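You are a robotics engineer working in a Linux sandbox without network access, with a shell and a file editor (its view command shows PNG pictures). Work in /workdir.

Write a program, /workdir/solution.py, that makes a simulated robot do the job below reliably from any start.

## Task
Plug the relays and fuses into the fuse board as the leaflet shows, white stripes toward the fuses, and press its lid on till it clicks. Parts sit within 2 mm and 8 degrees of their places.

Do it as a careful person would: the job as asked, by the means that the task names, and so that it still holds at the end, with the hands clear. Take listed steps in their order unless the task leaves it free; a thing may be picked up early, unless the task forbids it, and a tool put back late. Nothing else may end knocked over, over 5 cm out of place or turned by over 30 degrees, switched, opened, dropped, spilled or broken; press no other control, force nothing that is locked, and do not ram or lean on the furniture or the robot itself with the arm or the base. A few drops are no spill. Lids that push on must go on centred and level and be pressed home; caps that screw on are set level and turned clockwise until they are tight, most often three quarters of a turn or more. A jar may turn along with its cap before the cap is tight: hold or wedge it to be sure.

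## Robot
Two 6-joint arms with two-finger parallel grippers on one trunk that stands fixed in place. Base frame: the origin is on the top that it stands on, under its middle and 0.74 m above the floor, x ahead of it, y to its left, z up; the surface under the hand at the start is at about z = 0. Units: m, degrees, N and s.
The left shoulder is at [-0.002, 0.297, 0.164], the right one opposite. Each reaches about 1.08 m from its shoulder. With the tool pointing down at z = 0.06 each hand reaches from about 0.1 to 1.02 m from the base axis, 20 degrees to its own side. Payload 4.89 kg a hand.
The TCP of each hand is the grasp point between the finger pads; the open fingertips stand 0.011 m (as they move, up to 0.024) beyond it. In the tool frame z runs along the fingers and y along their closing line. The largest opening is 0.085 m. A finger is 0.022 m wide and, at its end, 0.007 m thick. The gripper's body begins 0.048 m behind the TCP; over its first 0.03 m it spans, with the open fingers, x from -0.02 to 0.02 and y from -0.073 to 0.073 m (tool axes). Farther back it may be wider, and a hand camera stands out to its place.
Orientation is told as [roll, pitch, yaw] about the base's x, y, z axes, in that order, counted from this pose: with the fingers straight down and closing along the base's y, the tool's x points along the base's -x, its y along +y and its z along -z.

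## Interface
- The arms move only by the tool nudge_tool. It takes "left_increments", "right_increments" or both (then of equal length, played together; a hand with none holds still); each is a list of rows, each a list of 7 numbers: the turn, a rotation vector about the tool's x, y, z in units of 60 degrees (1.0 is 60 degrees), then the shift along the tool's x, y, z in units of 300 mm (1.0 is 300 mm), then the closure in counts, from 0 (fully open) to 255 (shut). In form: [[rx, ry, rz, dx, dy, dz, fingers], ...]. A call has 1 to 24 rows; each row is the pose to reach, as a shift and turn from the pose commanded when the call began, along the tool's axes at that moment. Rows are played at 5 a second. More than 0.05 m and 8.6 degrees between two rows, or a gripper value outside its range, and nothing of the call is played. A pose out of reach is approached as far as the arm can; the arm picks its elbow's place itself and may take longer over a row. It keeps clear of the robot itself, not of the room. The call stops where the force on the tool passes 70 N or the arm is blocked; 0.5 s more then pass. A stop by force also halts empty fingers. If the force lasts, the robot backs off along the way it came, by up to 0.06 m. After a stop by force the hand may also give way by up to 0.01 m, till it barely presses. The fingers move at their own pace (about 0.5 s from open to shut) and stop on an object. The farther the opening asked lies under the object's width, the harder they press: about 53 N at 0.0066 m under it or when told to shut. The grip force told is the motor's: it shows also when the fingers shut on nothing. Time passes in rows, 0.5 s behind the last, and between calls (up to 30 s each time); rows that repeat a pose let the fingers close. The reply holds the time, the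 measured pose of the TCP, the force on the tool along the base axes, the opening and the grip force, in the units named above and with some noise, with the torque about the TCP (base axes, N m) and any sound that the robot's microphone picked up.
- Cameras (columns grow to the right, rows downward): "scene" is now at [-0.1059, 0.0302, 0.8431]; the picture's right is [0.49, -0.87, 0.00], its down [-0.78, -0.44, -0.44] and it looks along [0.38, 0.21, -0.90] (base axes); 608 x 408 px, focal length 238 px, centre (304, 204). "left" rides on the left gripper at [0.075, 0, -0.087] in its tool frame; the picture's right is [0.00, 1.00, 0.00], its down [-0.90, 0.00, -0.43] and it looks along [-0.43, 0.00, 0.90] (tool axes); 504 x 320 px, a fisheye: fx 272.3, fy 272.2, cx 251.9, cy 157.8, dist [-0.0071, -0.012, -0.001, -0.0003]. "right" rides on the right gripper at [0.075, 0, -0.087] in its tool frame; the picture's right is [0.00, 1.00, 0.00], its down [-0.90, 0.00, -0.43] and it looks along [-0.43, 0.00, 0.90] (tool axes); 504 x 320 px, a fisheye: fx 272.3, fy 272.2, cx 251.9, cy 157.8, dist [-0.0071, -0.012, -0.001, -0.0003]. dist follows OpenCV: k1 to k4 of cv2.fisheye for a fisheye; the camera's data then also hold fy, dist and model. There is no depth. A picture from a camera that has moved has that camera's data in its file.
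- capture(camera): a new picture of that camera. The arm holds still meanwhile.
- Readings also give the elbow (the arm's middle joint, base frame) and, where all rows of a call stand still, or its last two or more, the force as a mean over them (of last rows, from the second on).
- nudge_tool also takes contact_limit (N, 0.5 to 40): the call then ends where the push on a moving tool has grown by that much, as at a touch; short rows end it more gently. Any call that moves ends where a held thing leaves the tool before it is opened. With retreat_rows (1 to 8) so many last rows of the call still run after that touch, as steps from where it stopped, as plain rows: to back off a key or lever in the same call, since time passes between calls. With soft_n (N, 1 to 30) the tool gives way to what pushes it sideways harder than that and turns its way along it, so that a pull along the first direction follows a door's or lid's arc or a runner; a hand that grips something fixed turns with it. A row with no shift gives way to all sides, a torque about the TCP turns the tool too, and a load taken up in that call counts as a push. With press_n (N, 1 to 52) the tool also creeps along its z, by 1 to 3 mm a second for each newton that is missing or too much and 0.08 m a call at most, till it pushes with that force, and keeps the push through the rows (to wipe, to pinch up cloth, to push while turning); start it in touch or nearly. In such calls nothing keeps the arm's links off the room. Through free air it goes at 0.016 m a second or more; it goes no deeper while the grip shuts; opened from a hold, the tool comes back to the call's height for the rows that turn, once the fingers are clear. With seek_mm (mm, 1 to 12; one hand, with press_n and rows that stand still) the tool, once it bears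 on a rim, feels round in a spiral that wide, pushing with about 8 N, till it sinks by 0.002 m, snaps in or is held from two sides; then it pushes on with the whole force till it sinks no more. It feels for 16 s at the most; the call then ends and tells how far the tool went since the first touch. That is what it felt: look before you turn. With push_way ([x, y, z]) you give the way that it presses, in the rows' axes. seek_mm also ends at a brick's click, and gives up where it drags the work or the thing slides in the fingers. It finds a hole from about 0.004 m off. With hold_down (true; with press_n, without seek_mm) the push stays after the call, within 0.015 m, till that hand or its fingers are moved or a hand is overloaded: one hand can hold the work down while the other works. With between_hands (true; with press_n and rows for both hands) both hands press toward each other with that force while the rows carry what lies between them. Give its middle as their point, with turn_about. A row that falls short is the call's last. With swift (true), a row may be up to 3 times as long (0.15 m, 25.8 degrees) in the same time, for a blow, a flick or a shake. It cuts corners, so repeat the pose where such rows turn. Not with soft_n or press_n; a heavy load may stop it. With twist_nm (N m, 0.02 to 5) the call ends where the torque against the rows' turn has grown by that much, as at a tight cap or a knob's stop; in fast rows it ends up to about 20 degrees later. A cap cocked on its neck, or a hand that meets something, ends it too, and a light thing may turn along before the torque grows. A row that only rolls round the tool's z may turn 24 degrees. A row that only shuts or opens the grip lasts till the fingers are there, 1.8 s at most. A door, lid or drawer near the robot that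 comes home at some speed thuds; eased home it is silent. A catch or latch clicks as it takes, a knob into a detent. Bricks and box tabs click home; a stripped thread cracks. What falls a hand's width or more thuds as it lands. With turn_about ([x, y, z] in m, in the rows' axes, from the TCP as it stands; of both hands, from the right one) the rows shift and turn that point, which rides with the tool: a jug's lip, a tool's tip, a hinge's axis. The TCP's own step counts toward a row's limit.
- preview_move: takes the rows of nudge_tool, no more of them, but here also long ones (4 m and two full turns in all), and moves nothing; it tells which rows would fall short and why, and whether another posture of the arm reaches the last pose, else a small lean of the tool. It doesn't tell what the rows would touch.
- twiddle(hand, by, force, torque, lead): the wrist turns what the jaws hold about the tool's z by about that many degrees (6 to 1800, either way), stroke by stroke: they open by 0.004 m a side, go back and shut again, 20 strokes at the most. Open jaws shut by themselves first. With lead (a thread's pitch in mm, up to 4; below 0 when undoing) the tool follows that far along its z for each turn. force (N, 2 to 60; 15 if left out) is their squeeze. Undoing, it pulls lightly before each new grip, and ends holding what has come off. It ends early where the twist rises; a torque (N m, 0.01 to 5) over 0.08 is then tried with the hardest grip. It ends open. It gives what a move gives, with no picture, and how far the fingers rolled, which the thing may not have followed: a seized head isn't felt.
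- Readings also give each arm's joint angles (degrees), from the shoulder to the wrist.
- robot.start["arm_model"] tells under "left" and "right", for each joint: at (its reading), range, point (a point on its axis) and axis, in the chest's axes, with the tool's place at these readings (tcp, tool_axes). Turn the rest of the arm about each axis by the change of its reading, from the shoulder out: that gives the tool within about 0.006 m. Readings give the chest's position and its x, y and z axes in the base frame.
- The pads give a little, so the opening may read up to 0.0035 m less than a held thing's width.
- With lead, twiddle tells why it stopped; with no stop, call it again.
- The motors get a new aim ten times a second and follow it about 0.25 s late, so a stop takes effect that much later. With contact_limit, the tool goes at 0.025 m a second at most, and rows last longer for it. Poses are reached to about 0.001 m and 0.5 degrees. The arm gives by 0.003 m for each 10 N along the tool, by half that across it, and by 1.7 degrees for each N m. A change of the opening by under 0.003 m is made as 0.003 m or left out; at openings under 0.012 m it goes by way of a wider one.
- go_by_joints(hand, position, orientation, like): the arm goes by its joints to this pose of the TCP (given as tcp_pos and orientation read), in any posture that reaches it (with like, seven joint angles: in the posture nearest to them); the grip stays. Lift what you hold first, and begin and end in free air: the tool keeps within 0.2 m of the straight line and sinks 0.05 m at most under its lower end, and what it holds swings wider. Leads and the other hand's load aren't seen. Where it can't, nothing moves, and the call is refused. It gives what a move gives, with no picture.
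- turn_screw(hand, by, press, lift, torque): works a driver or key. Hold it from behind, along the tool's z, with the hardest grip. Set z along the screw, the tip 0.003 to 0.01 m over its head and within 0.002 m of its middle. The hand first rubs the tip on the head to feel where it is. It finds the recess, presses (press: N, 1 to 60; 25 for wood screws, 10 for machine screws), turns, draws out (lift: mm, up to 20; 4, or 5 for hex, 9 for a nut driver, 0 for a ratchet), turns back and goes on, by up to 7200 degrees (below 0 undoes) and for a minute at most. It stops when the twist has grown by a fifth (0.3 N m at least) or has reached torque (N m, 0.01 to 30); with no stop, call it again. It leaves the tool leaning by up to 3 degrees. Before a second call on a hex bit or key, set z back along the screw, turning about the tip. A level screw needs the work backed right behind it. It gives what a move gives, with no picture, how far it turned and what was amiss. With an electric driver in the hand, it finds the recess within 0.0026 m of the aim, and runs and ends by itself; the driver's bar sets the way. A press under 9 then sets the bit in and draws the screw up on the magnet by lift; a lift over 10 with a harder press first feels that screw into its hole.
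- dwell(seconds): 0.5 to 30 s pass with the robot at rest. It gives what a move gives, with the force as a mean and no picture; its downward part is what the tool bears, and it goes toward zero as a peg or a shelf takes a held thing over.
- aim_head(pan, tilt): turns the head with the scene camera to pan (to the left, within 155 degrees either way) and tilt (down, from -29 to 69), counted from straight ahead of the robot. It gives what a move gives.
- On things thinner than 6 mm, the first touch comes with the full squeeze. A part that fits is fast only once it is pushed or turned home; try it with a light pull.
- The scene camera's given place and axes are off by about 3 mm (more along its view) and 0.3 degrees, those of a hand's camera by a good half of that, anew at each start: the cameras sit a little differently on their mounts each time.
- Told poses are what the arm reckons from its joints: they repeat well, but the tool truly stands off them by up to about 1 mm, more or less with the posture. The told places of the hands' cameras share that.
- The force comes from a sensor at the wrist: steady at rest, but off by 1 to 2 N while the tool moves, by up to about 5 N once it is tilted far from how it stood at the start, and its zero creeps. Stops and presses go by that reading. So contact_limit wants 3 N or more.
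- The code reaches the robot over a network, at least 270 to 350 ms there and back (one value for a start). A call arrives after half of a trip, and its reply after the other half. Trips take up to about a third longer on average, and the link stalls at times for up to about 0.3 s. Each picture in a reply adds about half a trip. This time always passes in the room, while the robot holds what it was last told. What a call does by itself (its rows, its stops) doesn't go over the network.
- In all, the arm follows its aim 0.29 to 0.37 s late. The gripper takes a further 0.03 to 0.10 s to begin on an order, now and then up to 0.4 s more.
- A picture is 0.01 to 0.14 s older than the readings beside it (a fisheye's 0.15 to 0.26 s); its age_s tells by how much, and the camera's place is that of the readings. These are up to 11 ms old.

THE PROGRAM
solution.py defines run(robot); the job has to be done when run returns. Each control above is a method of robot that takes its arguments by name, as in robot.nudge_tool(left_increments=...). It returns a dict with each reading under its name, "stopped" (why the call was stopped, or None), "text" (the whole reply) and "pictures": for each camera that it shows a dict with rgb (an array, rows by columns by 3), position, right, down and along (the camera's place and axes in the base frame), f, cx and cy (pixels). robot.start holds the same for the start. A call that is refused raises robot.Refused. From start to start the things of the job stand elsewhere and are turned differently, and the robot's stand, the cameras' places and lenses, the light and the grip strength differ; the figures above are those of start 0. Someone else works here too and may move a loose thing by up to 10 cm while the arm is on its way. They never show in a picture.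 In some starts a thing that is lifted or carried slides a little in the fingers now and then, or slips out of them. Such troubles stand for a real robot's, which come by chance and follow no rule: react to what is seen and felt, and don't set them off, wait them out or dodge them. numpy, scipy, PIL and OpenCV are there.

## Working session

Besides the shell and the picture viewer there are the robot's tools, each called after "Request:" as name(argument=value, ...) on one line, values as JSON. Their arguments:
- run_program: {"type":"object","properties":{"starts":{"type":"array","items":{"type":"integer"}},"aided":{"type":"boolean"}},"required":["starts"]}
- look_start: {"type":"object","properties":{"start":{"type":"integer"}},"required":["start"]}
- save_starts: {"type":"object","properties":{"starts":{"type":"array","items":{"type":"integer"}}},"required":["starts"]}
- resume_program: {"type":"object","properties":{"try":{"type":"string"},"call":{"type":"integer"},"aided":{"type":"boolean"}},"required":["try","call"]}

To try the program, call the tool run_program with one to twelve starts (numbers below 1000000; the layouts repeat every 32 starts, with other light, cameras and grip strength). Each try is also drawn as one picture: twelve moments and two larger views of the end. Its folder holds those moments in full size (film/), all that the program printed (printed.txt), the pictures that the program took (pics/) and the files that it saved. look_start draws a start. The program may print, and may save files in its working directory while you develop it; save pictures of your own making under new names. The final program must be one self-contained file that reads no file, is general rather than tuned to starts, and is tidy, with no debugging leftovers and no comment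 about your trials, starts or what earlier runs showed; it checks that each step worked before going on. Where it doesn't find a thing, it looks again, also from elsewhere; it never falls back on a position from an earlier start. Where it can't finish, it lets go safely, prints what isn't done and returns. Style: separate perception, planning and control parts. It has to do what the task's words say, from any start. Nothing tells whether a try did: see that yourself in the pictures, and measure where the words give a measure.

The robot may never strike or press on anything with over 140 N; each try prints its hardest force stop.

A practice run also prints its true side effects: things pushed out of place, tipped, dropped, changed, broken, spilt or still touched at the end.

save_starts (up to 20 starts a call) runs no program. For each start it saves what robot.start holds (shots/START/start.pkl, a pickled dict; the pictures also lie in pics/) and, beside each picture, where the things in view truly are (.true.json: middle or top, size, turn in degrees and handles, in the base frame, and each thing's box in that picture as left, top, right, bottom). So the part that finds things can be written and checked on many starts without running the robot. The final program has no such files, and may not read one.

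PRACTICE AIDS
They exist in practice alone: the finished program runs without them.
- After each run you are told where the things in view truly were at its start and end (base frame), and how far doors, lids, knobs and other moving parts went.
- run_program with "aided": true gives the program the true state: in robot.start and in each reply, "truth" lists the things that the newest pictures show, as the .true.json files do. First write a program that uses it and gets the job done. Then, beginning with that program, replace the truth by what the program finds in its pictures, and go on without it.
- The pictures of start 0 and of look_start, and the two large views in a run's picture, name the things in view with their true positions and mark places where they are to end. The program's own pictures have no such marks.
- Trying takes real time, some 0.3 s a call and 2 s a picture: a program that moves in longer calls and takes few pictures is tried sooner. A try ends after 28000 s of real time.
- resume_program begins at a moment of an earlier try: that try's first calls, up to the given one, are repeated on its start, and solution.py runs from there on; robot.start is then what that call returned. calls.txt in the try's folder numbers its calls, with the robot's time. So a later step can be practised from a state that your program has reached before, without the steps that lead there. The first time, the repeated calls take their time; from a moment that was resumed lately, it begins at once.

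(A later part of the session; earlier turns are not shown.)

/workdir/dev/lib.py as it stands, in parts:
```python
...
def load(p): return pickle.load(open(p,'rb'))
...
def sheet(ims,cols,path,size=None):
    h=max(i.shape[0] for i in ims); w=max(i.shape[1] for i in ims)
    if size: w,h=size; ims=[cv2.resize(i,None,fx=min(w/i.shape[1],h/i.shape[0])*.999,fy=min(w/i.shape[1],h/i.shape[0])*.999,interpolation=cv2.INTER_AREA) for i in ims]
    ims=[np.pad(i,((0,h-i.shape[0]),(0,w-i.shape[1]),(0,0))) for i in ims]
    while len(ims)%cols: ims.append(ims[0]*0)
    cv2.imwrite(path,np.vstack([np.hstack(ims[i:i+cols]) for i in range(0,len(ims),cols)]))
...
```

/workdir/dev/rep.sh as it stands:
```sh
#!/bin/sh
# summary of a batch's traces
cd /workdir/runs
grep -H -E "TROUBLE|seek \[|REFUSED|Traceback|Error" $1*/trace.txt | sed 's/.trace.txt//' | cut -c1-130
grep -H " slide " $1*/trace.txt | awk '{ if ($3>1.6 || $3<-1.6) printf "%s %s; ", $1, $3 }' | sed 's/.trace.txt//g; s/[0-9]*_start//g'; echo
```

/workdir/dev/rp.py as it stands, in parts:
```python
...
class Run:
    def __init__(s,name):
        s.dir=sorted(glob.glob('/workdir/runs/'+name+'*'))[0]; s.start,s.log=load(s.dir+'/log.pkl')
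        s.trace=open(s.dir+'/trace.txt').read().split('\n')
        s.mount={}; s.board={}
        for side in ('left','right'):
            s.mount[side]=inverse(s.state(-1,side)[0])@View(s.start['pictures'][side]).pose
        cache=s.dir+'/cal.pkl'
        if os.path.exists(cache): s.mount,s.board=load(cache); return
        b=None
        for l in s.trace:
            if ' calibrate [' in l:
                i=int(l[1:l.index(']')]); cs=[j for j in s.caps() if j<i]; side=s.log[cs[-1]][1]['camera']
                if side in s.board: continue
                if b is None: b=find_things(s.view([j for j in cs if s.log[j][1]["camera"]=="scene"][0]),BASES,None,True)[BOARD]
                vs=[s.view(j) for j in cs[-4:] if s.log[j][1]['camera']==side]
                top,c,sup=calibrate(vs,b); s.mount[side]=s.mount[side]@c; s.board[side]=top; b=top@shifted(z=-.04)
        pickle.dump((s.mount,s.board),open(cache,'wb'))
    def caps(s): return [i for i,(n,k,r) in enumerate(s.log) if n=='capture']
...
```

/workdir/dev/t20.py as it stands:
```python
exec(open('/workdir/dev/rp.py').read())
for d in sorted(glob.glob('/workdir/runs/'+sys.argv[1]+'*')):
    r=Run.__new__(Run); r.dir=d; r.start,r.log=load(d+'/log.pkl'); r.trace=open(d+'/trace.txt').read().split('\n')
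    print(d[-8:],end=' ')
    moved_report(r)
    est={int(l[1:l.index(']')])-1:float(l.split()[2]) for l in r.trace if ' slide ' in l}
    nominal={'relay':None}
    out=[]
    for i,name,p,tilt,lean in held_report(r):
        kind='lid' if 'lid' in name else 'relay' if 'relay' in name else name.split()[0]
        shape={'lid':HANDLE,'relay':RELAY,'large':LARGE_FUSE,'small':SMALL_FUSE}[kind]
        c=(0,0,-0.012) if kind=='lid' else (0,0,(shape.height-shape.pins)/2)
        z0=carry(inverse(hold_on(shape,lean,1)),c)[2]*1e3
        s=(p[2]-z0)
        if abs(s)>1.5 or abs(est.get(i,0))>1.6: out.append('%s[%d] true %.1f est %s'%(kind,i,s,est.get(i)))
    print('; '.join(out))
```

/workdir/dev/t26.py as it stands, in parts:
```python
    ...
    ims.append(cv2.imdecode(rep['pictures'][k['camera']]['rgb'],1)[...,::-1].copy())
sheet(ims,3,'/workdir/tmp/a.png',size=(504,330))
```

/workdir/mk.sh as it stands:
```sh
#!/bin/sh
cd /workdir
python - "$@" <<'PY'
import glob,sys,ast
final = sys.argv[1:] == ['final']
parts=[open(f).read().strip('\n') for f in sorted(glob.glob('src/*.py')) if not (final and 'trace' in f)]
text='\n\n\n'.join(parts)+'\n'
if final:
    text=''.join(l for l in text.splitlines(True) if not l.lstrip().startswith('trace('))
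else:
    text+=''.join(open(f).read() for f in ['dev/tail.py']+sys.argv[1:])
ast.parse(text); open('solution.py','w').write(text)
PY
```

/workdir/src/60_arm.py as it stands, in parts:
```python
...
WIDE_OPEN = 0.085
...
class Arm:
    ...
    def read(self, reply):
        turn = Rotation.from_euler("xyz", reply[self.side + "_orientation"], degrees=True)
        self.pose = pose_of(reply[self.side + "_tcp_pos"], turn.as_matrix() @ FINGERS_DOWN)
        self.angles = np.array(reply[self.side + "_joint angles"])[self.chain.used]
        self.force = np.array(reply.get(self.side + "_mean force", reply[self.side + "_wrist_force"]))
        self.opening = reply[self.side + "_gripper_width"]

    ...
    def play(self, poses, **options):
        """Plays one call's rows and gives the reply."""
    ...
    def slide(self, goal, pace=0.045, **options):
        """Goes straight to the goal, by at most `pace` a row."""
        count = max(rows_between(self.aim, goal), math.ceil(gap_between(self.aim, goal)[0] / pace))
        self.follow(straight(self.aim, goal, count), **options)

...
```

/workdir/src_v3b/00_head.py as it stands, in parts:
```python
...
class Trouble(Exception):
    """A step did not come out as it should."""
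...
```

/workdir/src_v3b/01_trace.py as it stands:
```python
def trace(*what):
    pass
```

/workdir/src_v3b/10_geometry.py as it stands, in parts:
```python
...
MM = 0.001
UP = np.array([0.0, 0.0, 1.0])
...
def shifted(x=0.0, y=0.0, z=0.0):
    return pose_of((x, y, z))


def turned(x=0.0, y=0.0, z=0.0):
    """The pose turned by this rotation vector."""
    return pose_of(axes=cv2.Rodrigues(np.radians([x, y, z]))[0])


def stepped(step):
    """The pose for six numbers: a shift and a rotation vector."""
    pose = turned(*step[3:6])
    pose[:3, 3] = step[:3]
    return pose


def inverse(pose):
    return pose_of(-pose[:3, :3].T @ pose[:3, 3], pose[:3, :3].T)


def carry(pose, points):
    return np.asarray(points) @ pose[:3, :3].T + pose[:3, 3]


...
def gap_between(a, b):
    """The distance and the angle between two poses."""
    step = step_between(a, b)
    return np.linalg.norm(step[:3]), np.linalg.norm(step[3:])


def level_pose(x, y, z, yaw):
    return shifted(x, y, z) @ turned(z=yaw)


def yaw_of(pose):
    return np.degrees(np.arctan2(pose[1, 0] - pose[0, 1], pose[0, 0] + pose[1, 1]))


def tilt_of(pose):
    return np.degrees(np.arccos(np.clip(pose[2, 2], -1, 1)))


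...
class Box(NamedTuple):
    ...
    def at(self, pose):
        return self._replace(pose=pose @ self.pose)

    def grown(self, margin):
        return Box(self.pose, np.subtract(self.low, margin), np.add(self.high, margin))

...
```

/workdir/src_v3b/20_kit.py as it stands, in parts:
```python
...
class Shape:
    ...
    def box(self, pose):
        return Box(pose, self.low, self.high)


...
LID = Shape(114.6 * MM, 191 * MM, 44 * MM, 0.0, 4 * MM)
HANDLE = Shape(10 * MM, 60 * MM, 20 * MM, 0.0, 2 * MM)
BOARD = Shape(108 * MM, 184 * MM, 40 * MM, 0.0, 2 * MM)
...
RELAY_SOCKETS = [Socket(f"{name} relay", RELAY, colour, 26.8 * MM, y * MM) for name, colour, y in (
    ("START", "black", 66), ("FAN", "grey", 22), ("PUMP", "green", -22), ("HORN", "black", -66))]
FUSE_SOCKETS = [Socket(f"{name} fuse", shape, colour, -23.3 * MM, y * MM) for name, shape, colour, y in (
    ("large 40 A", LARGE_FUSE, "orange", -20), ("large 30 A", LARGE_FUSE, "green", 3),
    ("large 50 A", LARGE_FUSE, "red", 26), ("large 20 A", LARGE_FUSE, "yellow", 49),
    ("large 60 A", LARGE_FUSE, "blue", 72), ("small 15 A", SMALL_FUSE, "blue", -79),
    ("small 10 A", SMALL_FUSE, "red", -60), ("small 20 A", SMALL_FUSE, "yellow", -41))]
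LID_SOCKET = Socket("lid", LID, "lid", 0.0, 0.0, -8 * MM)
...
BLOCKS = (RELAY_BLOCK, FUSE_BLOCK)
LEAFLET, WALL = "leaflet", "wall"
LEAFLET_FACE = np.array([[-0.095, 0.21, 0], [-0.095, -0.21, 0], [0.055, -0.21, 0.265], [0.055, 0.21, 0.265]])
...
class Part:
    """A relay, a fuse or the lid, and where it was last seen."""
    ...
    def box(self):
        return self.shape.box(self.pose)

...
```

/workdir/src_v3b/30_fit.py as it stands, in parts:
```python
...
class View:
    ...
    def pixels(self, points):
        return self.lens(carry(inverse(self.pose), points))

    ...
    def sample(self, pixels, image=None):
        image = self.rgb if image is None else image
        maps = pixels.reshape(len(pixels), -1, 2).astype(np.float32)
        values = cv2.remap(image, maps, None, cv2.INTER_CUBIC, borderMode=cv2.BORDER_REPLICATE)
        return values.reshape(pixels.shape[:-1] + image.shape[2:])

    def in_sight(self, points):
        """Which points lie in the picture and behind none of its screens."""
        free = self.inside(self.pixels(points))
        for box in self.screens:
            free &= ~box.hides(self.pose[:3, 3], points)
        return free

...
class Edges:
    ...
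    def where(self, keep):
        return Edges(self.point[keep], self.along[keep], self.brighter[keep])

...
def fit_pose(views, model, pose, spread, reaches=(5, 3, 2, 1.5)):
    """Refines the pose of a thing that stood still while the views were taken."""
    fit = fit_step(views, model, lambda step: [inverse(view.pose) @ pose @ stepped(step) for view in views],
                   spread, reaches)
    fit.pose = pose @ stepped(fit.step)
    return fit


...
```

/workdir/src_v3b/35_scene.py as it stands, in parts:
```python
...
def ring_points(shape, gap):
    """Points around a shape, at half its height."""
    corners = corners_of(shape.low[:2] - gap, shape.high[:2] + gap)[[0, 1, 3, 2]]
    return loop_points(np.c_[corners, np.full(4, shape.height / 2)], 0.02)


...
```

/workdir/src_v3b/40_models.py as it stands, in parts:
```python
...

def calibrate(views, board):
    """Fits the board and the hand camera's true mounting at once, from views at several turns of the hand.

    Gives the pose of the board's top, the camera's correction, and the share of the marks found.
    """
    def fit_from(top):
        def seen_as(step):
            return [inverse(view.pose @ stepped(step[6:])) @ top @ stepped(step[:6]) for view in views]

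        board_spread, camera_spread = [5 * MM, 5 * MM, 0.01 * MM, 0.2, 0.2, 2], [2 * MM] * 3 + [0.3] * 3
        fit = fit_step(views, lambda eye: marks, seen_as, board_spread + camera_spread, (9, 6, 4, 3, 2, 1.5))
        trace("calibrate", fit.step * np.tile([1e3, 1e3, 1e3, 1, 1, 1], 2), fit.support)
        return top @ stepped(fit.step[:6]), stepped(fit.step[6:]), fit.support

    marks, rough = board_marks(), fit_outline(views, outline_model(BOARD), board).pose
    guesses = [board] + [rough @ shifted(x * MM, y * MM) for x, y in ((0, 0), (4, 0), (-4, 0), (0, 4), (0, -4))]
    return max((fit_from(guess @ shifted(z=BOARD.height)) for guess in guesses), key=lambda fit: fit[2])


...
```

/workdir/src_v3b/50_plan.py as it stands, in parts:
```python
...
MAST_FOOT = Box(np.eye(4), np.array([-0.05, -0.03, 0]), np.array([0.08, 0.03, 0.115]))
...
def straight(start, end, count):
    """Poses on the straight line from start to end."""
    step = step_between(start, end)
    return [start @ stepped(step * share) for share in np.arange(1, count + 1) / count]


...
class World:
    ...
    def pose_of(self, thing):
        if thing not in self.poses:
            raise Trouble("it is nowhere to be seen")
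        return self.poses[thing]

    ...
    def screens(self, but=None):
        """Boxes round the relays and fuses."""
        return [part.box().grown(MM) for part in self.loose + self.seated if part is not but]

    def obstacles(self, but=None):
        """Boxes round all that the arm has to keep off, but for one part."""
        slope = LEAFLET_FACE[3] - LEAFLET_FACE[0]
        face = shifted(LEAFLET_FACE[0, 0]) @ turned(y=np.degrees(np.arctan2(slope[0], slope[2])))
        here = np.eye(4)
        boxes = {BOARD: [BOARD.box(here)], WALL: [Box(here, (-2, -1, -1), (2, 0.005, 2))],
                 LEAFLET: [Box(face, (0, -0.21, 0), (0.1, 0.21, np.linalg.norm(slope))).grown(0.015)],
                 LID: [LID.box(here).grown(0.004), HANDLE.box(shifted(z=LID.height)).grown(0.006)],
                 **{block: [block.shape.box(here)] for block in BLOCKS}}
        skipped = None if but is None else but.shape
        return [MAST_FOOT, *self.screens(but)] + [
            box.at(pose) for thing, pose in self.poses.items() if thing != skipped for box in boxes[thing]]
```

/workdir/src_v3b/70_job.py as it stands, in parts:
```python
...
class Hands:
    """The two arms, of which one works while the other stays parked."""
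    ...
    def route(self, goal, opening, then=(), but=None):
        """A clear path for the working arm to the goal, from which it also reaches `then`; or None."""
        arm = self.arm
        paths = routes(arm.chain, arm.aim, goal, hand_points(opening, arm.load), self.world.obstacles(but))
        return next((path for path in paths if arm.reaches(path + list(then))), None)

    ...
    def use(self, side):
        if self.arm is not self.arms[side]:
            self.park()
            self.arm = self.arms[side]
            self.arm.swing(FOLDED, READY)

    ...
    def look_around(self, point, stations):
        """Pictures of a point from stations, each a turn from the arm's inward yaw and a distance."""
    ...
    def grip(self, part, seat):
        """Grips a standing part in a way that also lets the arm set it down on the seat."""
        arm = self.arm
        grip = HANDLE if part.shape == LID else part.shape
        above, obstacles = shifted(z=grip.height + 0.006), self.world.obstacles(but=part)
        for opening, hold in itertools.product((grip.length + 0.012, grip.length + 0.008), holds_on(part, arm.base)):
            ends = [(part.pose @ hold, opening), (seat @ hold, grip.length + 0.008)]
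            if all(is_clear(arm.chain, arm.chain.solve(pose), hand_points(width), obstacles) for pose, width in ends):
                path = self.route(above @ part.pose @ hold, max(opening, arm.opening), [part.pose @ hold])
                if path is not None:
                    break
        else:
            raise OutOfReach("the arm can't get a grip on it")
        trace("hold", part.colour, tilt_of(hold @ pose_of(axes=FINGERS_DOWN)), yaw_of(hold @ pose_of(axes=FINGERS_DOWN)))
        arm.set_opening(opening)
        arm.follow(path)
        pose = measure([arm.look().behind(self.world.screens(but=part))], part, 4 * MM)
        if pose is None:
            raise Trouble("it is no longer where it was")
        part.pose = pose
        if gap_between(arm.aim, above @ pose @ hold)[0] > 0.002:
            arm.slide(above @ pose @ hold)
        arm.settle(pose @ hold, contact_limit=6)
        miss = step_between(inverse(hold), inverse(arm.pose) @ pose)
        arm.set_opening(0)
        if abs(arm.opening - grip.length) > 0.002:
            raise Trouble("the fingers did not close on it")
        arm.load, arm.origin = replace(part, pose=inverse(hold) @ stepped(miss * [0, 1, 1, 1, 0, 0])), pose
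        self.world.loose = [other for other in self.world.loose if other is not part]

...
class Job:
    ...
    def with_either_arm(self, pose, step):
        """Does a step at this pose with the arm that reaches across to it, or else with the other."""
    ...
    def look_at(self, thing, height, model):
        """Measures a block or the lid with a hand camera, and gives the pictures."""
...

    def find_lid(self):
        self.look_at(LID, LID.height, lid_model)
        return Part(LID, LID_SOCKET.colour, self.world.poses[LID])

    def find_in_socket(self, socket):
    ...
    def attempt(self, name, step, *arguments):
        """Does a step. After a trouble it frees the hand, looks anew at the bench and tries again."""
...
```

```bash
cd /workdir && dev/rep.sh 028; grep -l -E "stops so far|hardest press" runs/028_*/trace.txt; python dev/t20.py 028 2>&1 | cut -c1-260; cat runs/028_*/printed.txt | head -5; grep -n "step the lid" runs/028_start{104,108,102}/trace.txt; grep -B8 "step the lid" runs/028_start108/trace.txt | grep step; sed -n '270,290p' runs/028_start108/calls.txt | cut -c1-120
```

```text
028_start83:[68] seek [207.4  25.   73.7] [-0.34 -0.99 13.47] True
105:[180] 2.000; 105:[303] 3.000; 107:[56] 4.000; 107:[216] 2.000; 111:[75] 4.000; 111:[191] 2.000; 83:[63] 3.500; 83:[290] 2.500; 
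start102 
start103 
start104 
start105 relay[100] true 3.5 est 1.5; large[179] true 1.7 est 2.0; lid[302] true 4.1 est 3.0
start106 
start107 relay[55] true 4.3 est 4.0; large[215] true 1.7 est 2.0
start108 
start109 small[249] true 2.3 est 1.5
start110 
start111 relay[74] true 5.1 est 4.0; large[190] true 1.4 est 2.0
start112 
_start83 relay[62] true 0.0 est 3.5; small[289] true 2.5 est 2.5
runs/028_start104/trace.txt:181:[274] step the lid
runs/028_start108/trace.txt:183:[277] step the lid
runs/028_start102/trace.txt:183:[289] step the lid
[277] step the lid
270 502.6 s nudge_tool
271 504.6 s nudge_tool
272 504.9 s capture
273 506.0 s preview_move
274 510.3 s nudge_tool
275 515.8 s nudge_tool
276 517.1 s aim_head
277 517.4 s capture
278 529.3 s nudge_tool
279 531.2 s nudge_tool
280 531.9 s preview_move
281 535.5 s nudge_tool
282 535.8 s capture
283 536.7 s preview_move
284 539.6 s nudge_tool
285 539.9 s capture
286 540.9 s preview_move
287 542.9 s nudge_tool
288 544.6 s nudge_tool
289 544.9 s capture
290 547.8 s nudge_tool
```

```bash
cd /workdir && cat > dev/drop.py <<'EOF'

# ---- lid drop test (development only)
SOURCE, DROPS, COLLECT = __ARGS__
_travel = Hands.travel
def travel(self, goal):
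    arm = self.arm
    if arm.load is None or not DROPS or gap_between(goal, arm.aim)[0] < 0.1 or abs(carry(goal, arm.load.pose[:3, 3])[2]) < 0.04:
        return _travel(self, goal)
    share = DROPS.pop(0)
    path = self.route(goal, arm.opening, but=arm.load)
    flat = np.array([np.linalg.norm(p[:2, 3] - arm.aim[:2, 3]) for p in path]) / np.linalg.norm(goal[:2, 3] - arm.aim[:2, 3])
    k = int(np.argmin(np.abs(flat - share) + 1e-3 * np.arange(len(flat))))
    path = path[:k + 2]
    rows = arm.rows(path + path[-1:] * 2)
    for row in rows[arm.side + '_increments'][k:]: row[6] = 190.0
    arm.read(arm.robot.nudge_tool(**rows)); arm.aim = path[-1]
    arm.play([arm.aim] * 3)
    trace('INJECT drop', share, flat[k], arm.pose[:3, 3])
    raise Trouble('injected drop')
Hands.travel = travel
def _run(robot):
    now = robot.start
    robot.start = pickle.load(open('/workdir/runs/' + SOURCE + '/log.pkl', 'rb'))[0]
    job = Job(robot)
    for arm in job.hands.arms.values():
        arm.read(now); arm.aim = arm.pose; arm.closure = float(255 * (1 - arm.opening / WIDE_OPEN))
    job.attempt('survey', job.survey)
    top = job.world.poses[BOARD] @ shifted(z=BOARD.height)
    job.world.seated = [Part(s.shape, s.colour, top @ s.place) for s in RELAY_SOCKETS + FUSE_SOCKETS]
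    job.hands.use('right')
    seated, job.world.seated = job.world.seated, []
    global calibrate
    first = pickle.load(open('/workdir/runs/' + SOURCE + '/cal.pkl', 'rb'))
    for side, arm in job.hands.arms.items():
        arm.mount, arm.board = first[0][side], first[1][side]
    top = first[1]['right']; job.world.poses[BOARD] = top @ shifted(z=-BOARD.height)
    job.world.seated = [Part(s.shape, s.colour, top @ s.place) for s in RELAY_SOCKETS + FUSE_SOCKETS]
    job.attempt('the lid', job.fill, LID_SOCKET)
    job.attempt('parking', job.hands.park)
    robot.aim_head(pan=0, tilt=69); robot.capture(camera='scene')
EOF
cat > dev/mkdrop.sh <<'EOF'
#!/bin/sh
cd /workdir; python - "$1" <<'PY'
import sys
open('tmp/drop_now.py','w').write(open('dev/drop.py').read().replace('__ARGS__',sys.argv[1]))
PY
./mk.sh tmp/drop_now.py
EOF
chmod +x dev/mkdrop.sh; cat > tmp/c.py <<'EOF'
exec(open('/workdir/dev/rp.py').read())
for n in sys.argv[1:]:
    r=Run(n); print(r.board)
EOF
python tmp/c.py 028_start108; dev/mkdrop.sh "'028_start108',[0.4],False"
```

```text
{'right': array([[ 1.   ,  0.001,  0.   ,  0.18 ],
       [-0.001,  1.   ,  0.001,  0.   ],
       [-0.   , -0.001,  1.   ,  0.04 ],
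       [ 0.   ,  0.   ,  0.   ,  1.   ]]), 'left': array([[ 1.   ,  0.001, -0.001,  0.18 ],
       [-0.001,  1.   , -0.001, -0.   ],
       [ 0.001,  0.001,  1.   ,  0.04 ],
       [ 0.   ,  0.   ,  0.   ,  1.   ]])}
```

Request:
resume_program(try="runs/028_start108", call=275, aided=true)

```text
start 108: the program ran to its end; ended at 646 s after 63 calls; force stops 0; side effects: none; picture: runs/029_start108/film.png
truly, at the start (base frame, m): large blue fuse middle [0.037, -0.192, 0.022], turned -93.0 degrees; large yellow fuse middle [0.099, -0.158, 0.022], turned -93.0 degrees; large red fuse middle [0.041, -0.116, 0.022], turned -93.0 degrees; large green fuse middle [0.095, -0.233, 0.022], turned -93.0 degrees; large orange fuse middle [0.039, -0.154, 0.022], turned -93.0 degrees; black relay middle [0.024, 0.205, 0.026], turned -76.0 degrees; green relay middle [0.01, 0.264, 0.026], turned -76.0 degrees; black relay middle [0.082, 0.22, 0.026], turned -76.0 degrees; clear lid middle [0.27, 0.274, 0.032], turned -58.0 degrees; fuse board leaflet middle [0.39, -0.08, 0.133], turned -82.0 degrees
truly, at the end (base frame, m): large blue fuse middle [0.157, 0.072, 0.044], turned -90.0 degrees; large yellow fuse middle [0.157, 0.049, 0.045], turned -90.0 degrees; large red fuse middle [0.157, 0.026, 0.044], turned -90.0 degrees; large green fuse middle [0.157, 0.003, 0.044], turned -90.0 degrees; large orange fuse middle [0.157, -0.02, 0.044], turned -90.0 degrees; black relay middle [0.207, 0.066, 0.048], turned -90.0 degrees; grey relay middle [0.207, 0.022, 0.048], turned -90.0 degrees; green relay middle [0.207, -0.022, 0.048], turned -90.0 degrees; black relay middle [0.207, -0.066, 0.048], turned -90.0 degrees; clear lid middle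 [0.18, 0.0, 0.064], turned -90.0 degrees
```

```bash
cd /workdir; grep -v "sweep\|box\|settle" runs/029_start108/trace.txt | cut -c1-150; cat > dev/t27.py <<'EOF'
exec(open('/workdir/dev/rp.py').read())
ims=[]
for name in sys.argv[1:]:
    r=Run.__new__(Run); r.dir=glob.glob('/workdir/runs/'+name+'*')[0]; r.start,r.log=load(r.dir+'/log.pkl')
    k0=[int(l[1:l.index(']')]) for l in open(r.dir+'/trace.txt') if 'INJECT' in l][0]
    for i in [j for j in r.caps() if j>=k0][:6]:
        n,k,rep=r.log[i]; print(name,i,k,[(t['centre'],t['yaw'],t['tilt']) for t in rep['truth'] if 'lid' in t['name']])
        ims.append(cv2.imdecode(rep['pictures'][k['camera']]['rgb'],1)[...,::-1].copy())
sheet(ims,3,'/workdir/tmp/a.png',size=(504,330))
EOF
python dev/t27.py 029
```

```text
[0] step survey
[3] step the lid
[10] locate [269.82 274.42] 32.330 0.880
[11] hold lid 0.0000 90.000
[14] measure lid [ 0.52 -0.18  0.   -0.   -0.    0.03] 0.954 0.805
[21] INJECT drop 0.400 0.434 [0.21 0.12 0.17]
[21] TROUBLE injected drop
[34] measure lid [ 2.27  1.39  4.   -0.    0.   -0.11] 0.183 0.182
[40] locate [203.33 217.11] 14.255 0.756
[41] hold lid 0.0000 90.000
[44] measure lid [ 0.02 -0.2  -0.   -0.   -0.   -0.11] 0.633 0.710
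[50] slide -2.500 0.570
[52] push 12 -4.300 [ 0.51 -0.42 -1.04] False
[53] push 18 1.700 [-1.98 -7.65 21.29] False
[54] push 28 0.600 [ -3.92 -11.59  28.73] True
[58] measure lid [-0.33  0.06  0.   -0.   -0.    0.12] 0.566 0.570
[58] step parking
real 375 s
029 25 {'camera': 'scene'} [([0.203, 0.217, 0.034], -76.0, 1)]
029 30 {'camera': 'right'} [([0.203, 0.217, 0.034], -76.0, 1)]
029 33 {'camera': 'right'} [([0.203, 0.217, 0.034], -76.0, 1)]
029 36 {'camera': 'right'} [([0.203, 0.217, 0.034], -76.0, 1)]
029 39 {'camera': 'right'} [([0.203, 0.217, 0.034], -76.0, 1)]
029 43 {'camera': 'right'} [([0.203, 0.217, 0.034], -76.0, 1)]
```

View /workdir/tmp/a.png

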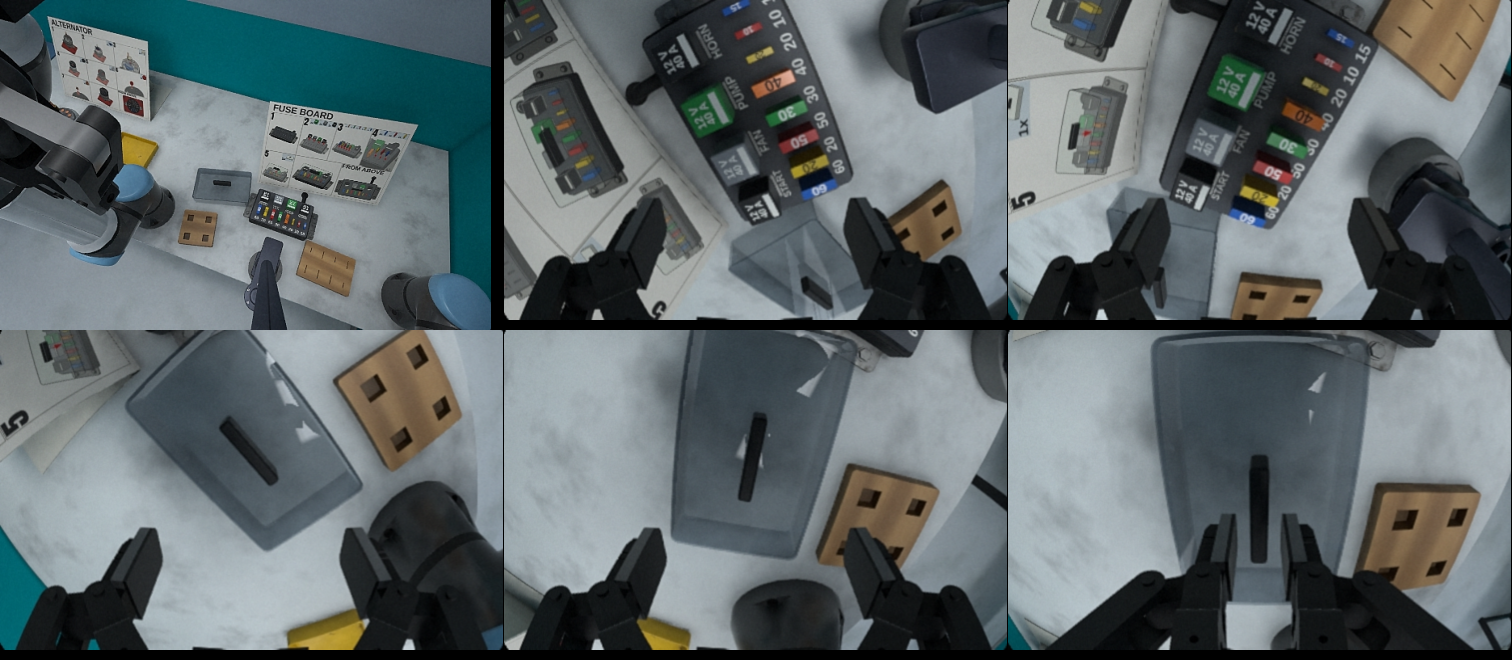

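```bash
cd /workdir && dev/mkdrop.sh "'028_start108',[0.62],False"
```

```text
(no output)
```

Request:
resume_program(try="runs/028_start108", call=275, aided=true)

```text
start 108: the program ran to its end; ended at 1060 s after 178 calls; force stops 0; side effects: none; picture: runs/030_start108/film.png
truly, at the start (base frame, m): large blue fuse middle [0.037, -0.192, 0.022], turned -93.0 degrees; large yellow fuse middle [0.099, -0.158, 0.022], turned -93.0 degrees; large red fuse middle [0.041, -0.116, 0.022], turned -93.0 degrees; large green fuse middle [0.095, -0.233, 0.022], turned -93.0 degrees; large orange fuse middle [0.039, -0.154, 0.022], turned -93.0 degrees; black relay middle [0.024, 0.205, 0.026], turned -76.0 degrees; green relay middle [0.01, 0.264, 0.026], turned -76.0 degrees; black relay middle [0.082, 0.22, 0.026], turned -76.0 degrees; clear lid middle [0.27, 0.274, 0.032], turned -58.0 degrees; fuse board leaflet middle [0.39, -0.08, 0.133], turned -82.0 degrees
truly, at the end (base frame, m): large blue fuse middle [0.157, 0.072, 0.044], turned -90.0 degrees; large yellow fuse middle [0.157, 0.049, 0.045], turned -90.0 degrees; large red fuse middle [0.157, 0.026, 0.044], turned -90.0 degrees; large green fuse middle [0.157, 0.003, 0.044], turned -90.0 degrees; large orange fuse middle [0.157, -0.02, 0.044], turned -90.0 degrees; black relay middle [0.207, 0.066, 0.048], turned -90.0 degrees; grey relay middle [0.207, 0.022, 0.048], turned -90.0 degrees; green relay middle [0.207, -0.022, 0.048], turned -90.0 degrees; black relay middle [0.207, -0.066, 0.048], turned -90.0 degrees; clear lid middle [0.214, 0.147, 0.058], turned -73.0 degrees
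Not done: the lid (it is no longer where it was).
```

```bash
cd /workdir && dev/mkdrop.sh "'028_start108',[0.85],False"
```

```text
(no output)
```

Request:
resume_program(try="runs/028_start108", call=275, aided=true)

```text
start 108: the program ran to its end; ended at 1126 s after 188 calls; force stops 0; side effects: none; picture: runs/031_start108/film.png
truly, at the start (base frame, m): large blue fuse middle [0.037, -0.192, 0.022], turned -93.0 degrees; large yellow fuse middle [0.099, -0.158, 0.022], turned -93.0 degrees; large red fuse middle [0.041, -0.116, 0.022], turned -93.0 degrees; large green fuse middle [0.095, -0.233, 0.022], turned -93.0 degrees; large orange fuse middle [0.039, -0.154, 0.022], turned -93.0 degrees; black relay middle [0.024, 0.205, 0.026], turned -76.0 degrees; green relay middle [0.01, 0.264, 0.026], turned -76.0 degrees; black relay middle [0.082, 0.22, 0.026], turned -76.0 degrees; clear lid middle [0.27, 0.274, 0.032], turned -58.0 degrees; fuse board leaflet middle [0.39, -0.08, 0.133], turned -82.0 degrees
truly, at the end (base frame, m): large blue fuse middle [0.157, 0.072, 0.045], turned -90.0 degrees; large yellow fuse middle [0.157, 0.049, 0.045], turned -90.0 degrees; large red fuse middle [0.157, 0.026, 0.044], turned -90.0 degrees; large green fuse middle [0.157, 0.003, 0.044], turned -90.0 degrees; large orange fuse middle [0.157, -0.02, 0.044], turned -90.0 degrees; black relay middle [0.207, 0.066, 0.048], turned -90.0 degrees; grey relay middle [0.207, 0.022, 0.048], turned -90.0 degrees; green relay middle [0.207, -0.022, 0.048], turned -90.0 degrees; black relay middle [0.207, -0.066, 0.048], turned -90.0 degrees; clear lid middle [0.199, 0.056, 0.066], turned -89.0 degrees
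Not done: the lid (it is no longer where it was).
```

```bash
cd /workdir && for r in 030 031; do grep -v "sweep\|box\|settle" runs/${r}_start108/trace.txt | cut -c1-150; done; python dev/t27.py 030 031
```

```text
[0] step survey
[3] step the lid
[10] locate [269.9  274.38] 32.340 0.867
[11] hold lid 0.0000 90.000
[14] measure lid [ 0.49 -0.03  0.   -0.   -0.    0.07] 0.972 0.807
[21] INJECT drop 0.620 0.571 [0.2  0.08 0.17]
[21] TROUBLE injected drop
[44] measure lid [ 2.03  1.09  3.   -0.    0.    0.1 ] 0.196 0.169
[50] locate [215.42 149.47] 13.205 0.234
[50] TROUBLE it is no longer where it was
[78] measure lid [ 2.12  0.96  4.   -0.    0.   -0.06] 0.199 0.165
[84] locate [210.41 153.23] 19.301 0.164
[84] TROUBLE it is no longer where it was
[115] measure lid [ 1.85  1.14  3.   -0.    0.   -0.26] 0.146 0.164
[121] locate [222.95 155.55] 23.931 0.272
[121] TROUBLE it is no longer where it was
[147] measure lid [1.86 0.67 8.   0.   0.   0.02] 0.184 0.164
[153] locate [217.37 155.09] 20.127 0.223
[153] TROUBLE it is no longer where it was
[153] step parking
real 1565 s
[0] step survey
[3] step the lid
[10] locate [269.92 274.52] 32.333 0.875
[11] hold lid 0.0000 90.000
[14] measure lid [ 0.36 -0.08  0.   -0.    0.    0.05] 0.965 0.805
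[20] INJECT drop 0.850 0.856 [ 0.18 -0.    0.16]
[20] TROUBLE injected drop
[52] measure lid [ 2.09  0.93  5.   -0.    0.   -0.04] 0.168 0.149
[58] locate [272.4 268.4] 34.884 0.0431
[58] TROUBLE it is no longer where it was
[88] measure lid [ 2.08  1.04  5.   -0.    0.   -0.12] 0.165 0.141
[94] locate [270.74 271.42] 29.514 0.0636
[94] TROUBLE it is no longer where it was
[125] measure lid [ 1.56 -1.58 -0.    0.    0.   -0.38] 0.152 0.133
[131] locate [271.67 272.91] 31.537 0.0613
[131] TROUBLE it is no longer where it was
[157] measure lid [ 1.64 -1.49 -0.    0.    0.    0.01] 0.138 0.135
[163] locate [271.18 270.51] 34.046 0.0506
[163] TROUBLE it is no longer where it was
[163] step parking
real 1944 s
030 25 {'camera': 'scene'} [([0.214, 0.147, 0.058], -73.0, 14)]
030 27 {'camera': 'scene'} [([0.214, 0.147, 0.058], -73.0, 14)]
030 32 {'camera': 'left'} [([0.214, 0.147, 0.058], -73.0, 14)]
030 40 {'camera': 'right'} [([0.214, 0.147, 0.058], -73.0, 14)]
030 43 {'camera': 'right'} [([0.214, 0.147, 0.058], -73.0, 14)]
030 46 {'camera': 'right'} [([0.214, 0.147, 0.058], -73.0, 14)]
031 24 {'camera': 'scene'} [([0.199, 0.056, 0.066], -89.0, 13)]
031 26 {'camera': 'scene'} [([0.199, 0.056, 0.066], -89.0, 13)]
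031 31 {'camera': 'left'} [([0.199, 0.056, 0.066], -89.0, 13)]
031 39 {'camera': 'right'} [([0.199, 0.056, 0.066], -89.0, 13)]
031 44 {'camera': 'scene'} [([0.199, 0.056, 0.066], -89.0, 13)]
031 48 {'camera': 'right'} [([0.199, 0.056, 0.066], -89.0, 13)]
```

View /workdir/tmp/a.png

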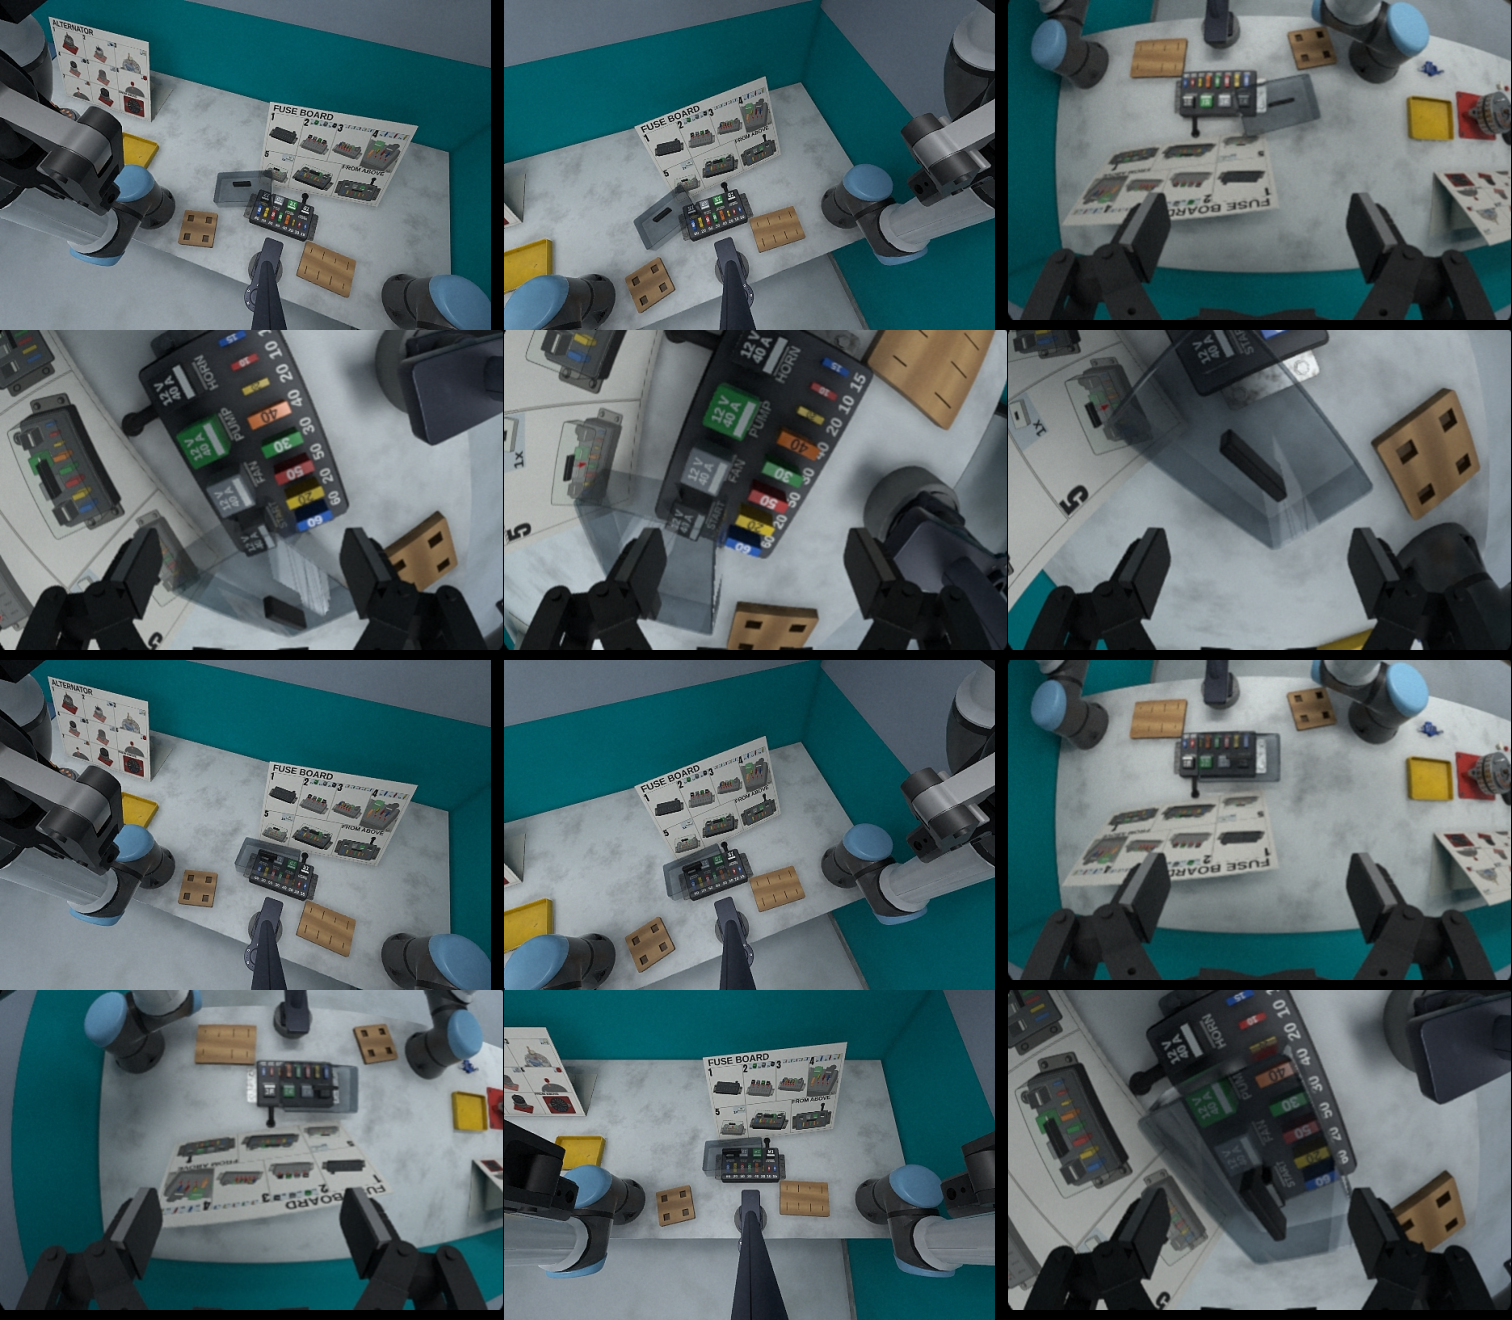

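```bash
cd /workdir && cat > dev/t28.py <<'EOF'
exec(open('/workdir/dev/rp.py').read())
import time
def dropped(name):
    r=Run.__new__(Run); r.dir=glob.glob('/workdir/runs/'+name+'*')[0]; r.start,r.log=load(r.dir+'/log.pkl')
    src=r.dir.split('_')[-1]
    r.mount,r.board=load(glob.glob('/workdir/runs/02[78]_'+src+'/cal.pkl')[0]); return r

def handle_contrast(views, poses):
    """For each of these poses of the lid, how much darker its handle shows than the lid around it."""
    inside, around = HANDLE.box(shifted(z=LID.height)).grown(-2 * MM).points(0.02), ring_points(HANDLE, 0.009) + (LID.height - 0.01) * UP
    contrasts = []
    for view in views:
        light = np.log(view.tones.max(2) + 0.05)
        points = [np.einsum("nij,kj->nki", poses[:, :3, :3], probe) + poses[:, None, :3, 3] for probe in (inside, around)]
        dark, pale = (np.percentile(view.sample(view.pixels(p), light), share, axis=1) for p, share in zip(points, (70, 30)))
        contrasts.append(np.where(view.in_sight(points[0].mean(1)), pale - dark, np.nan))
    return np.nansum(contrasts, 0) / len(views)

def fit_fallen_lid(views, near):
    random = np.random.default_rng(0)
    to_handle = shifted(z=LID.height + HANDLE.height / 2)
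    best = [near @ shifted(z=0.025) @ to_handle]
    for count, scale in ((30000, 1), (100, 0.15), (100, 0.06)):
        steps = random.normal(size=(count, 6)) * [0.04 * scale, 0.07 * scale, 0.02 * scale, 10 * scale ** .5, 10 * scale ** .5, 18 * scale**.8]
        poses = (np.array(best)[:, None] @ np.array([stepped(step) for step in steps])).reshape(-1, 4, 4)
        sc = handle_contrast(views, poses @ inverse(to_handle))
        best = poses[sc.argsort()[-100:]]
        print('  ',sc.max(), best[-1][:3,3], np.std(best[:,:3,3],0))
    fits = []
    for pose in best[::4]:
        pose = pose @ inverse(to_handle)
        fits.append(fit_pose(views, lid_model, pose, [0.01, 0.01, 0.01, 6, 6, 4], (16, 12, 8, 5, 3, 2)))
    print(np.sort([f.support for f in fits]).round(2))
    return max(fits, key=lambda fit: fit.support)

if __name__=='__main__':
  for name,ids,near in (('030',(40,43,46,49),level_pose(.21,.13,0,16)),('030',(80,83,117,120),level_pose(.21,.13,0,16)),('031',(48,51),level_pose(.225,.13,0,16))):
    r=dropped(name); ids=[min(r.caps(),key=lambda c:abs(c-i)) for i in ids]
    vs=[r.view(i) for i in ids]; t=time.time()
    fit=fit_fallen_lid(vs,near)
    print(name,ids,fit.support,carry(fit.pose,(0,0,.032)),yaw_of(fit.pose)-90,tilt_of(fit.pose),[(t['centre'],t['yaw'],t['tilt']) for t in r.log[ids[-1]][2]['truth'] if 'lid' in t['name']],time.time()-t)
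EOF
python dev/t28.py
```

```text
   0.46729004 [0.215 0.154 0.078] [0.021 0.049 0.015]
   0.54187447 [0.215 0.155 0.08 ] [0.002 0.006 0.005]
   0.5650516 [0.219 0.152 0.073] [0.002 0.003 0.003]
[0.73 0.73 0.73 0.73 0.73 0.73 0.73 0.73 0.73 0.73 0.73 0.73 0.73 0.73 0.73 0.73 0.73 0.73 0.73 0.73 0.73 0.73 0.73 0.73 0.74]
030 [40, 43, 46, 49] 0.7386519944979367 [0.214 0.147 0.057] -74.2209268024119 14.454792133310596 [([0.214, 0.147, 0.058], -73.0, 14)] 20.114057540893555
   0.653277 [0.215 0.154 0.078] [0.022 0.041 0.019]
   0.70622766 [0.215 0.152 0.078] [0.013 0.024 0.006]
   0.7515435 [0.214 0.152 0.078] [0.001 0.003 0.002]
[0.84 0.84 0.84 0.84 0.84 0.84 0.84 0.84 0.84 0.84 0.84 0.84 0.84 0.84 0.84 0.84 0.84 0.84 0.84 0.84 0.84 0.84 0.84 0.84 0.84]
030 [80, 83, 117, 120] 0.843520782396088 [0.214 0.147 0.057] -74.11422216183693 14.22753817506836 [([0.214, 0.147, 0.058], -73.0, 14)] 18.79023027420044
   0.41275728 [0.203 0.058 0.088] [0.039 0.025 0.015]
   0.44373262 [0.203 0.061 0.087] [0.017 0.019 0.011]
   0.4991199 [0.203 0.059 0.088] [0.02  0.019 0.006]
[0.21 0.22 0.24 0.26 0.26 0.27 0.28 0.28 0.29 0.29 0.3  0.31 0.31 0.31 0.32 0.32 0.33 0.33 0.33 0.36 0.37 0.37 0.38 0.4  0.66]
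031 [48, 51] 0.6618705035971223 [0.199 0.056 0.066] -89.42408675481035 12.99212744764092 [([0.199, 0.056, 0.066], -89.0, 13)] 12.696696758270264
```

```bash
cd /workdir && rm -rf src_v3c && cp -r src src_v3c && python - <<'EOF'
def sub(path, old, new):
    s=open('src/'+path).read()
    assert s.count(old)==1, (path, old, s.count(old))
    open('src/'+path,'w').write(s.replace(old,new))

sub('40_models.py','''def calibrate(views, board):''','''def handle_contrast(views, poses):
    """For each of these poses of the lid, how much darker its handle shows than the lid around it."""
    top = shifted(z=LID.height)
    probes = HANDLE.box(top).grown(-2 * MM).points(0.02), carry(top, ring_points(HANDLE, 0.009) * [1, 1, 0])
    inside, around = (probe @ poses[:, :3, :3].swapaxes(1, 2) + poses[:, None, :3, 3] for probe in probes)
    contrast = np.zeros(len(poses))
    for view in views:
        light = np.log(view.tones.max(2) + 0.05)
        dark, pale = (np.percentile(view.sample(view.pixels(points), light), share, axis=1)
                      for points, share in ((inside, 70), (around, 30)))
        contrast += (pale - dark) * view.in_sight(inside.mean(1))
    return contrast


def fit_fallen_lid(views, guesses):
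    """Fits a lid that lies tilted on something, near one of these poses on the bench. Its handle is sought first."""
    random, best = np.random.default_rng(0), shifted(z=0.025) @ np.array(guesses)
    for spread in ([0.025, 0.03, 0.018, 10, 10, 12], [0.005, 0.01, 0.003, 4, 4, 4]):
        steps = np.array([stepped(step) for step in random.normal(0, spread, (30000 // len(best), 6))])
        poses = (best[:, None] @ steps).reshape(-1, 4, 4)
        best = poses[handle_contrast(views, poses).argsort()[-100:]]
    fits = [fit_pose(views, lid_model, pose, [0.01] * 3 + [6] * 3, (16, 12, 8, 5, 3, 2)) for pose in best[::3]]
    trace("fallen", np.sort([fit.support for fit in fits])[::-3])
    return max(fits, key=lambda fit: fit.support)


def calibrate(views, board):''')

s=open('src/50_plan.py').read()
old=s[s.index('    def obstacles(self, but=None):'):]
sub('50_plan.py',old,'''    def obstacles(self, but=None):
        """Boxes round all that the arm has to keep off, but for one part. The lid is handled above the low things."""
        def placed(boxes):
            return [box.at(self.poses[thing]) for thing in boxes if thing in self.poses for box in boxes[thing]]

        here, slope = np.eye(4), LEAFLET_FACE[3] - LEAFLET_FACE[0]
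        face = shifted(LEAFLET_FACE[0, 0]) @ turned(y=np.degrees(np.arctan2(slope[0], slope[2])))
        tall = placed({WALL: [Box(here, (-2, -1, -1), (2, 0.005, 2))],
                       LEAFLET: [Box(face, (0, -0.21, 0), (0.1, 0.21, np.linalg.norm(slope))).grown(0.015)]})
        low = placed({BOARD: [BOARD.box(here)], **{block: [block.shape.box(here)] for block in BLOCKS},
                      LID: [LID.box(here).grown(0.004), HANDLE.box(shifted(z=LID.height)).grown(0.006)]})
        if but is not None and but.shape == LID:
            return [MAST_FOOT, *tall]
        return [MAST_FOOT, *tall, *low, *self.screens(but)]
''')

sub('70_job.py','self.route(above @ part.pose @ hold,','self.route(part.pose @ above @ hold,')
sub('70_job.py','''        if gap_between(arm.aim, above @ pose @ hold)[0] > 0.002:
            arm.slide(above @ pose @ hold)''','''        if gap_between(arm.aim, pose @ above @ hold)[0] > 0.002:
            arm.slide(pose @ above @ hold)''')
sub('70_job.py','''    def find_lid(self):
        self.look_at(LID, LID.height, lid_model)
        return Part(LID, LID_SOCKET.colour, self.world.poses[LID])
''','''    def find_fallen_lid(self):
        """Seeks the lid along its way to the board."""
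        pose = self.world.pose_of(LID)
        way = [pose, *straight(pose, self.world.pose_of(BOARD), 6)]
        stations = [(-share * self.hands.arm.inward, 0.16) for share in (0, 0.5, 1, 1.5)]
        fit = fit_fallen_lid(self.hands.look_around(carry(way[3], LID.height * UP), stations), way)
        trace("fallen lid", carry(fit.pose, 0.032 * UP), yaw_of(fit.pose), tilt_of(fit.pose), fit.support)
        if fit.support < 0.45:
            raise Trouble("it is nowhere to be seen")
        self.world.poses[LID] = fit.pose

    def find_lid(self):
        try:
            self.look_at(LID, LID.height, lid_model)
        except Trouble:
            if not self.retries:
                raise
            self.with_either_arm(self.world.pose_of(LID), self.find_fallen_lid)
        return Part(LID, LID_SOCKET.colour, self.world.poses[LID])
''')
EOF
dev/mkdrop.sh "'028_start108',[0.62,0.85,1.0],False"; awk 'length>120{print FILENAME": "FNR": "length}' src/*.py
```

```text
src/70_job.py: 82: 121
```

Request:
resume_program(try="runs/028_start108", call=275, aided=true)

```text
start 108: the program ran to its end; ended at 1296 s after 259 calls; force stops 0; side effects: none; picture: runs/032_start108/film.png
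truly, at the start (base frame, m): large blue fuse middle [0.037, -0.192, 0.022], turned -93.0 degrees; large yellow fuse middle [0.099, -0.158, 0.022], turned -93.0 degrees; large red fuse middle [0.041, -0.116, 0.022], turned -93.0 degrees; large green fuse middle [0.095, -0.233, 0.022], turned -93.0 degrees; large orange fuse middle [0.039, -0.154, 0.022], turned -93.0 degrees; black relay middle [0.024, 0.205, 0.026], turned -76.0 degrees; green relay middle [0.01, 0.264, 0.026], turned -76.0 degrees; black relay middle [0.082, 0.22, 0.026], turned -76.0 degrees; clear lid middle [0.27, 0.274, 0.032], turned -58.0 degrees; fuse board leaflet middle [0.39, -0.08, 0.133], turned -82.0 degrees
truly, at the end (base frame, m): large blue fuse middle [0.157, 0.072, 0.045], turned -90.0 degrees; large yellow fuse middle [0.157, 0.049, 0.045], turned -90.0 degrees; large red fuse middle [0.157, 0.026, 0.044], turned -90.0 degrees; large green fuse middle [0.157, 0.003, 0.044], turned -90.0 degrees; large orange fuse middle [0.157, -0.02, 0.045], turned -90.0 degrees; black relay middle [0.207, 0.066, 0.048], turned -90.0 degrees; grey relay middle [0.207, 0.022, 0.048], turned -90.0 degrees; green relay middle [0.207, -0.022, 0.048], turned -90.0 degrees; black relay middle [0.207, -0.066, 0.048], turned -90.0 degrees; clear lid middle [0.237, 0.014, 0.061], turned -76.0 degrees
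Not done: the lid (it is nowhere to be seen).
```

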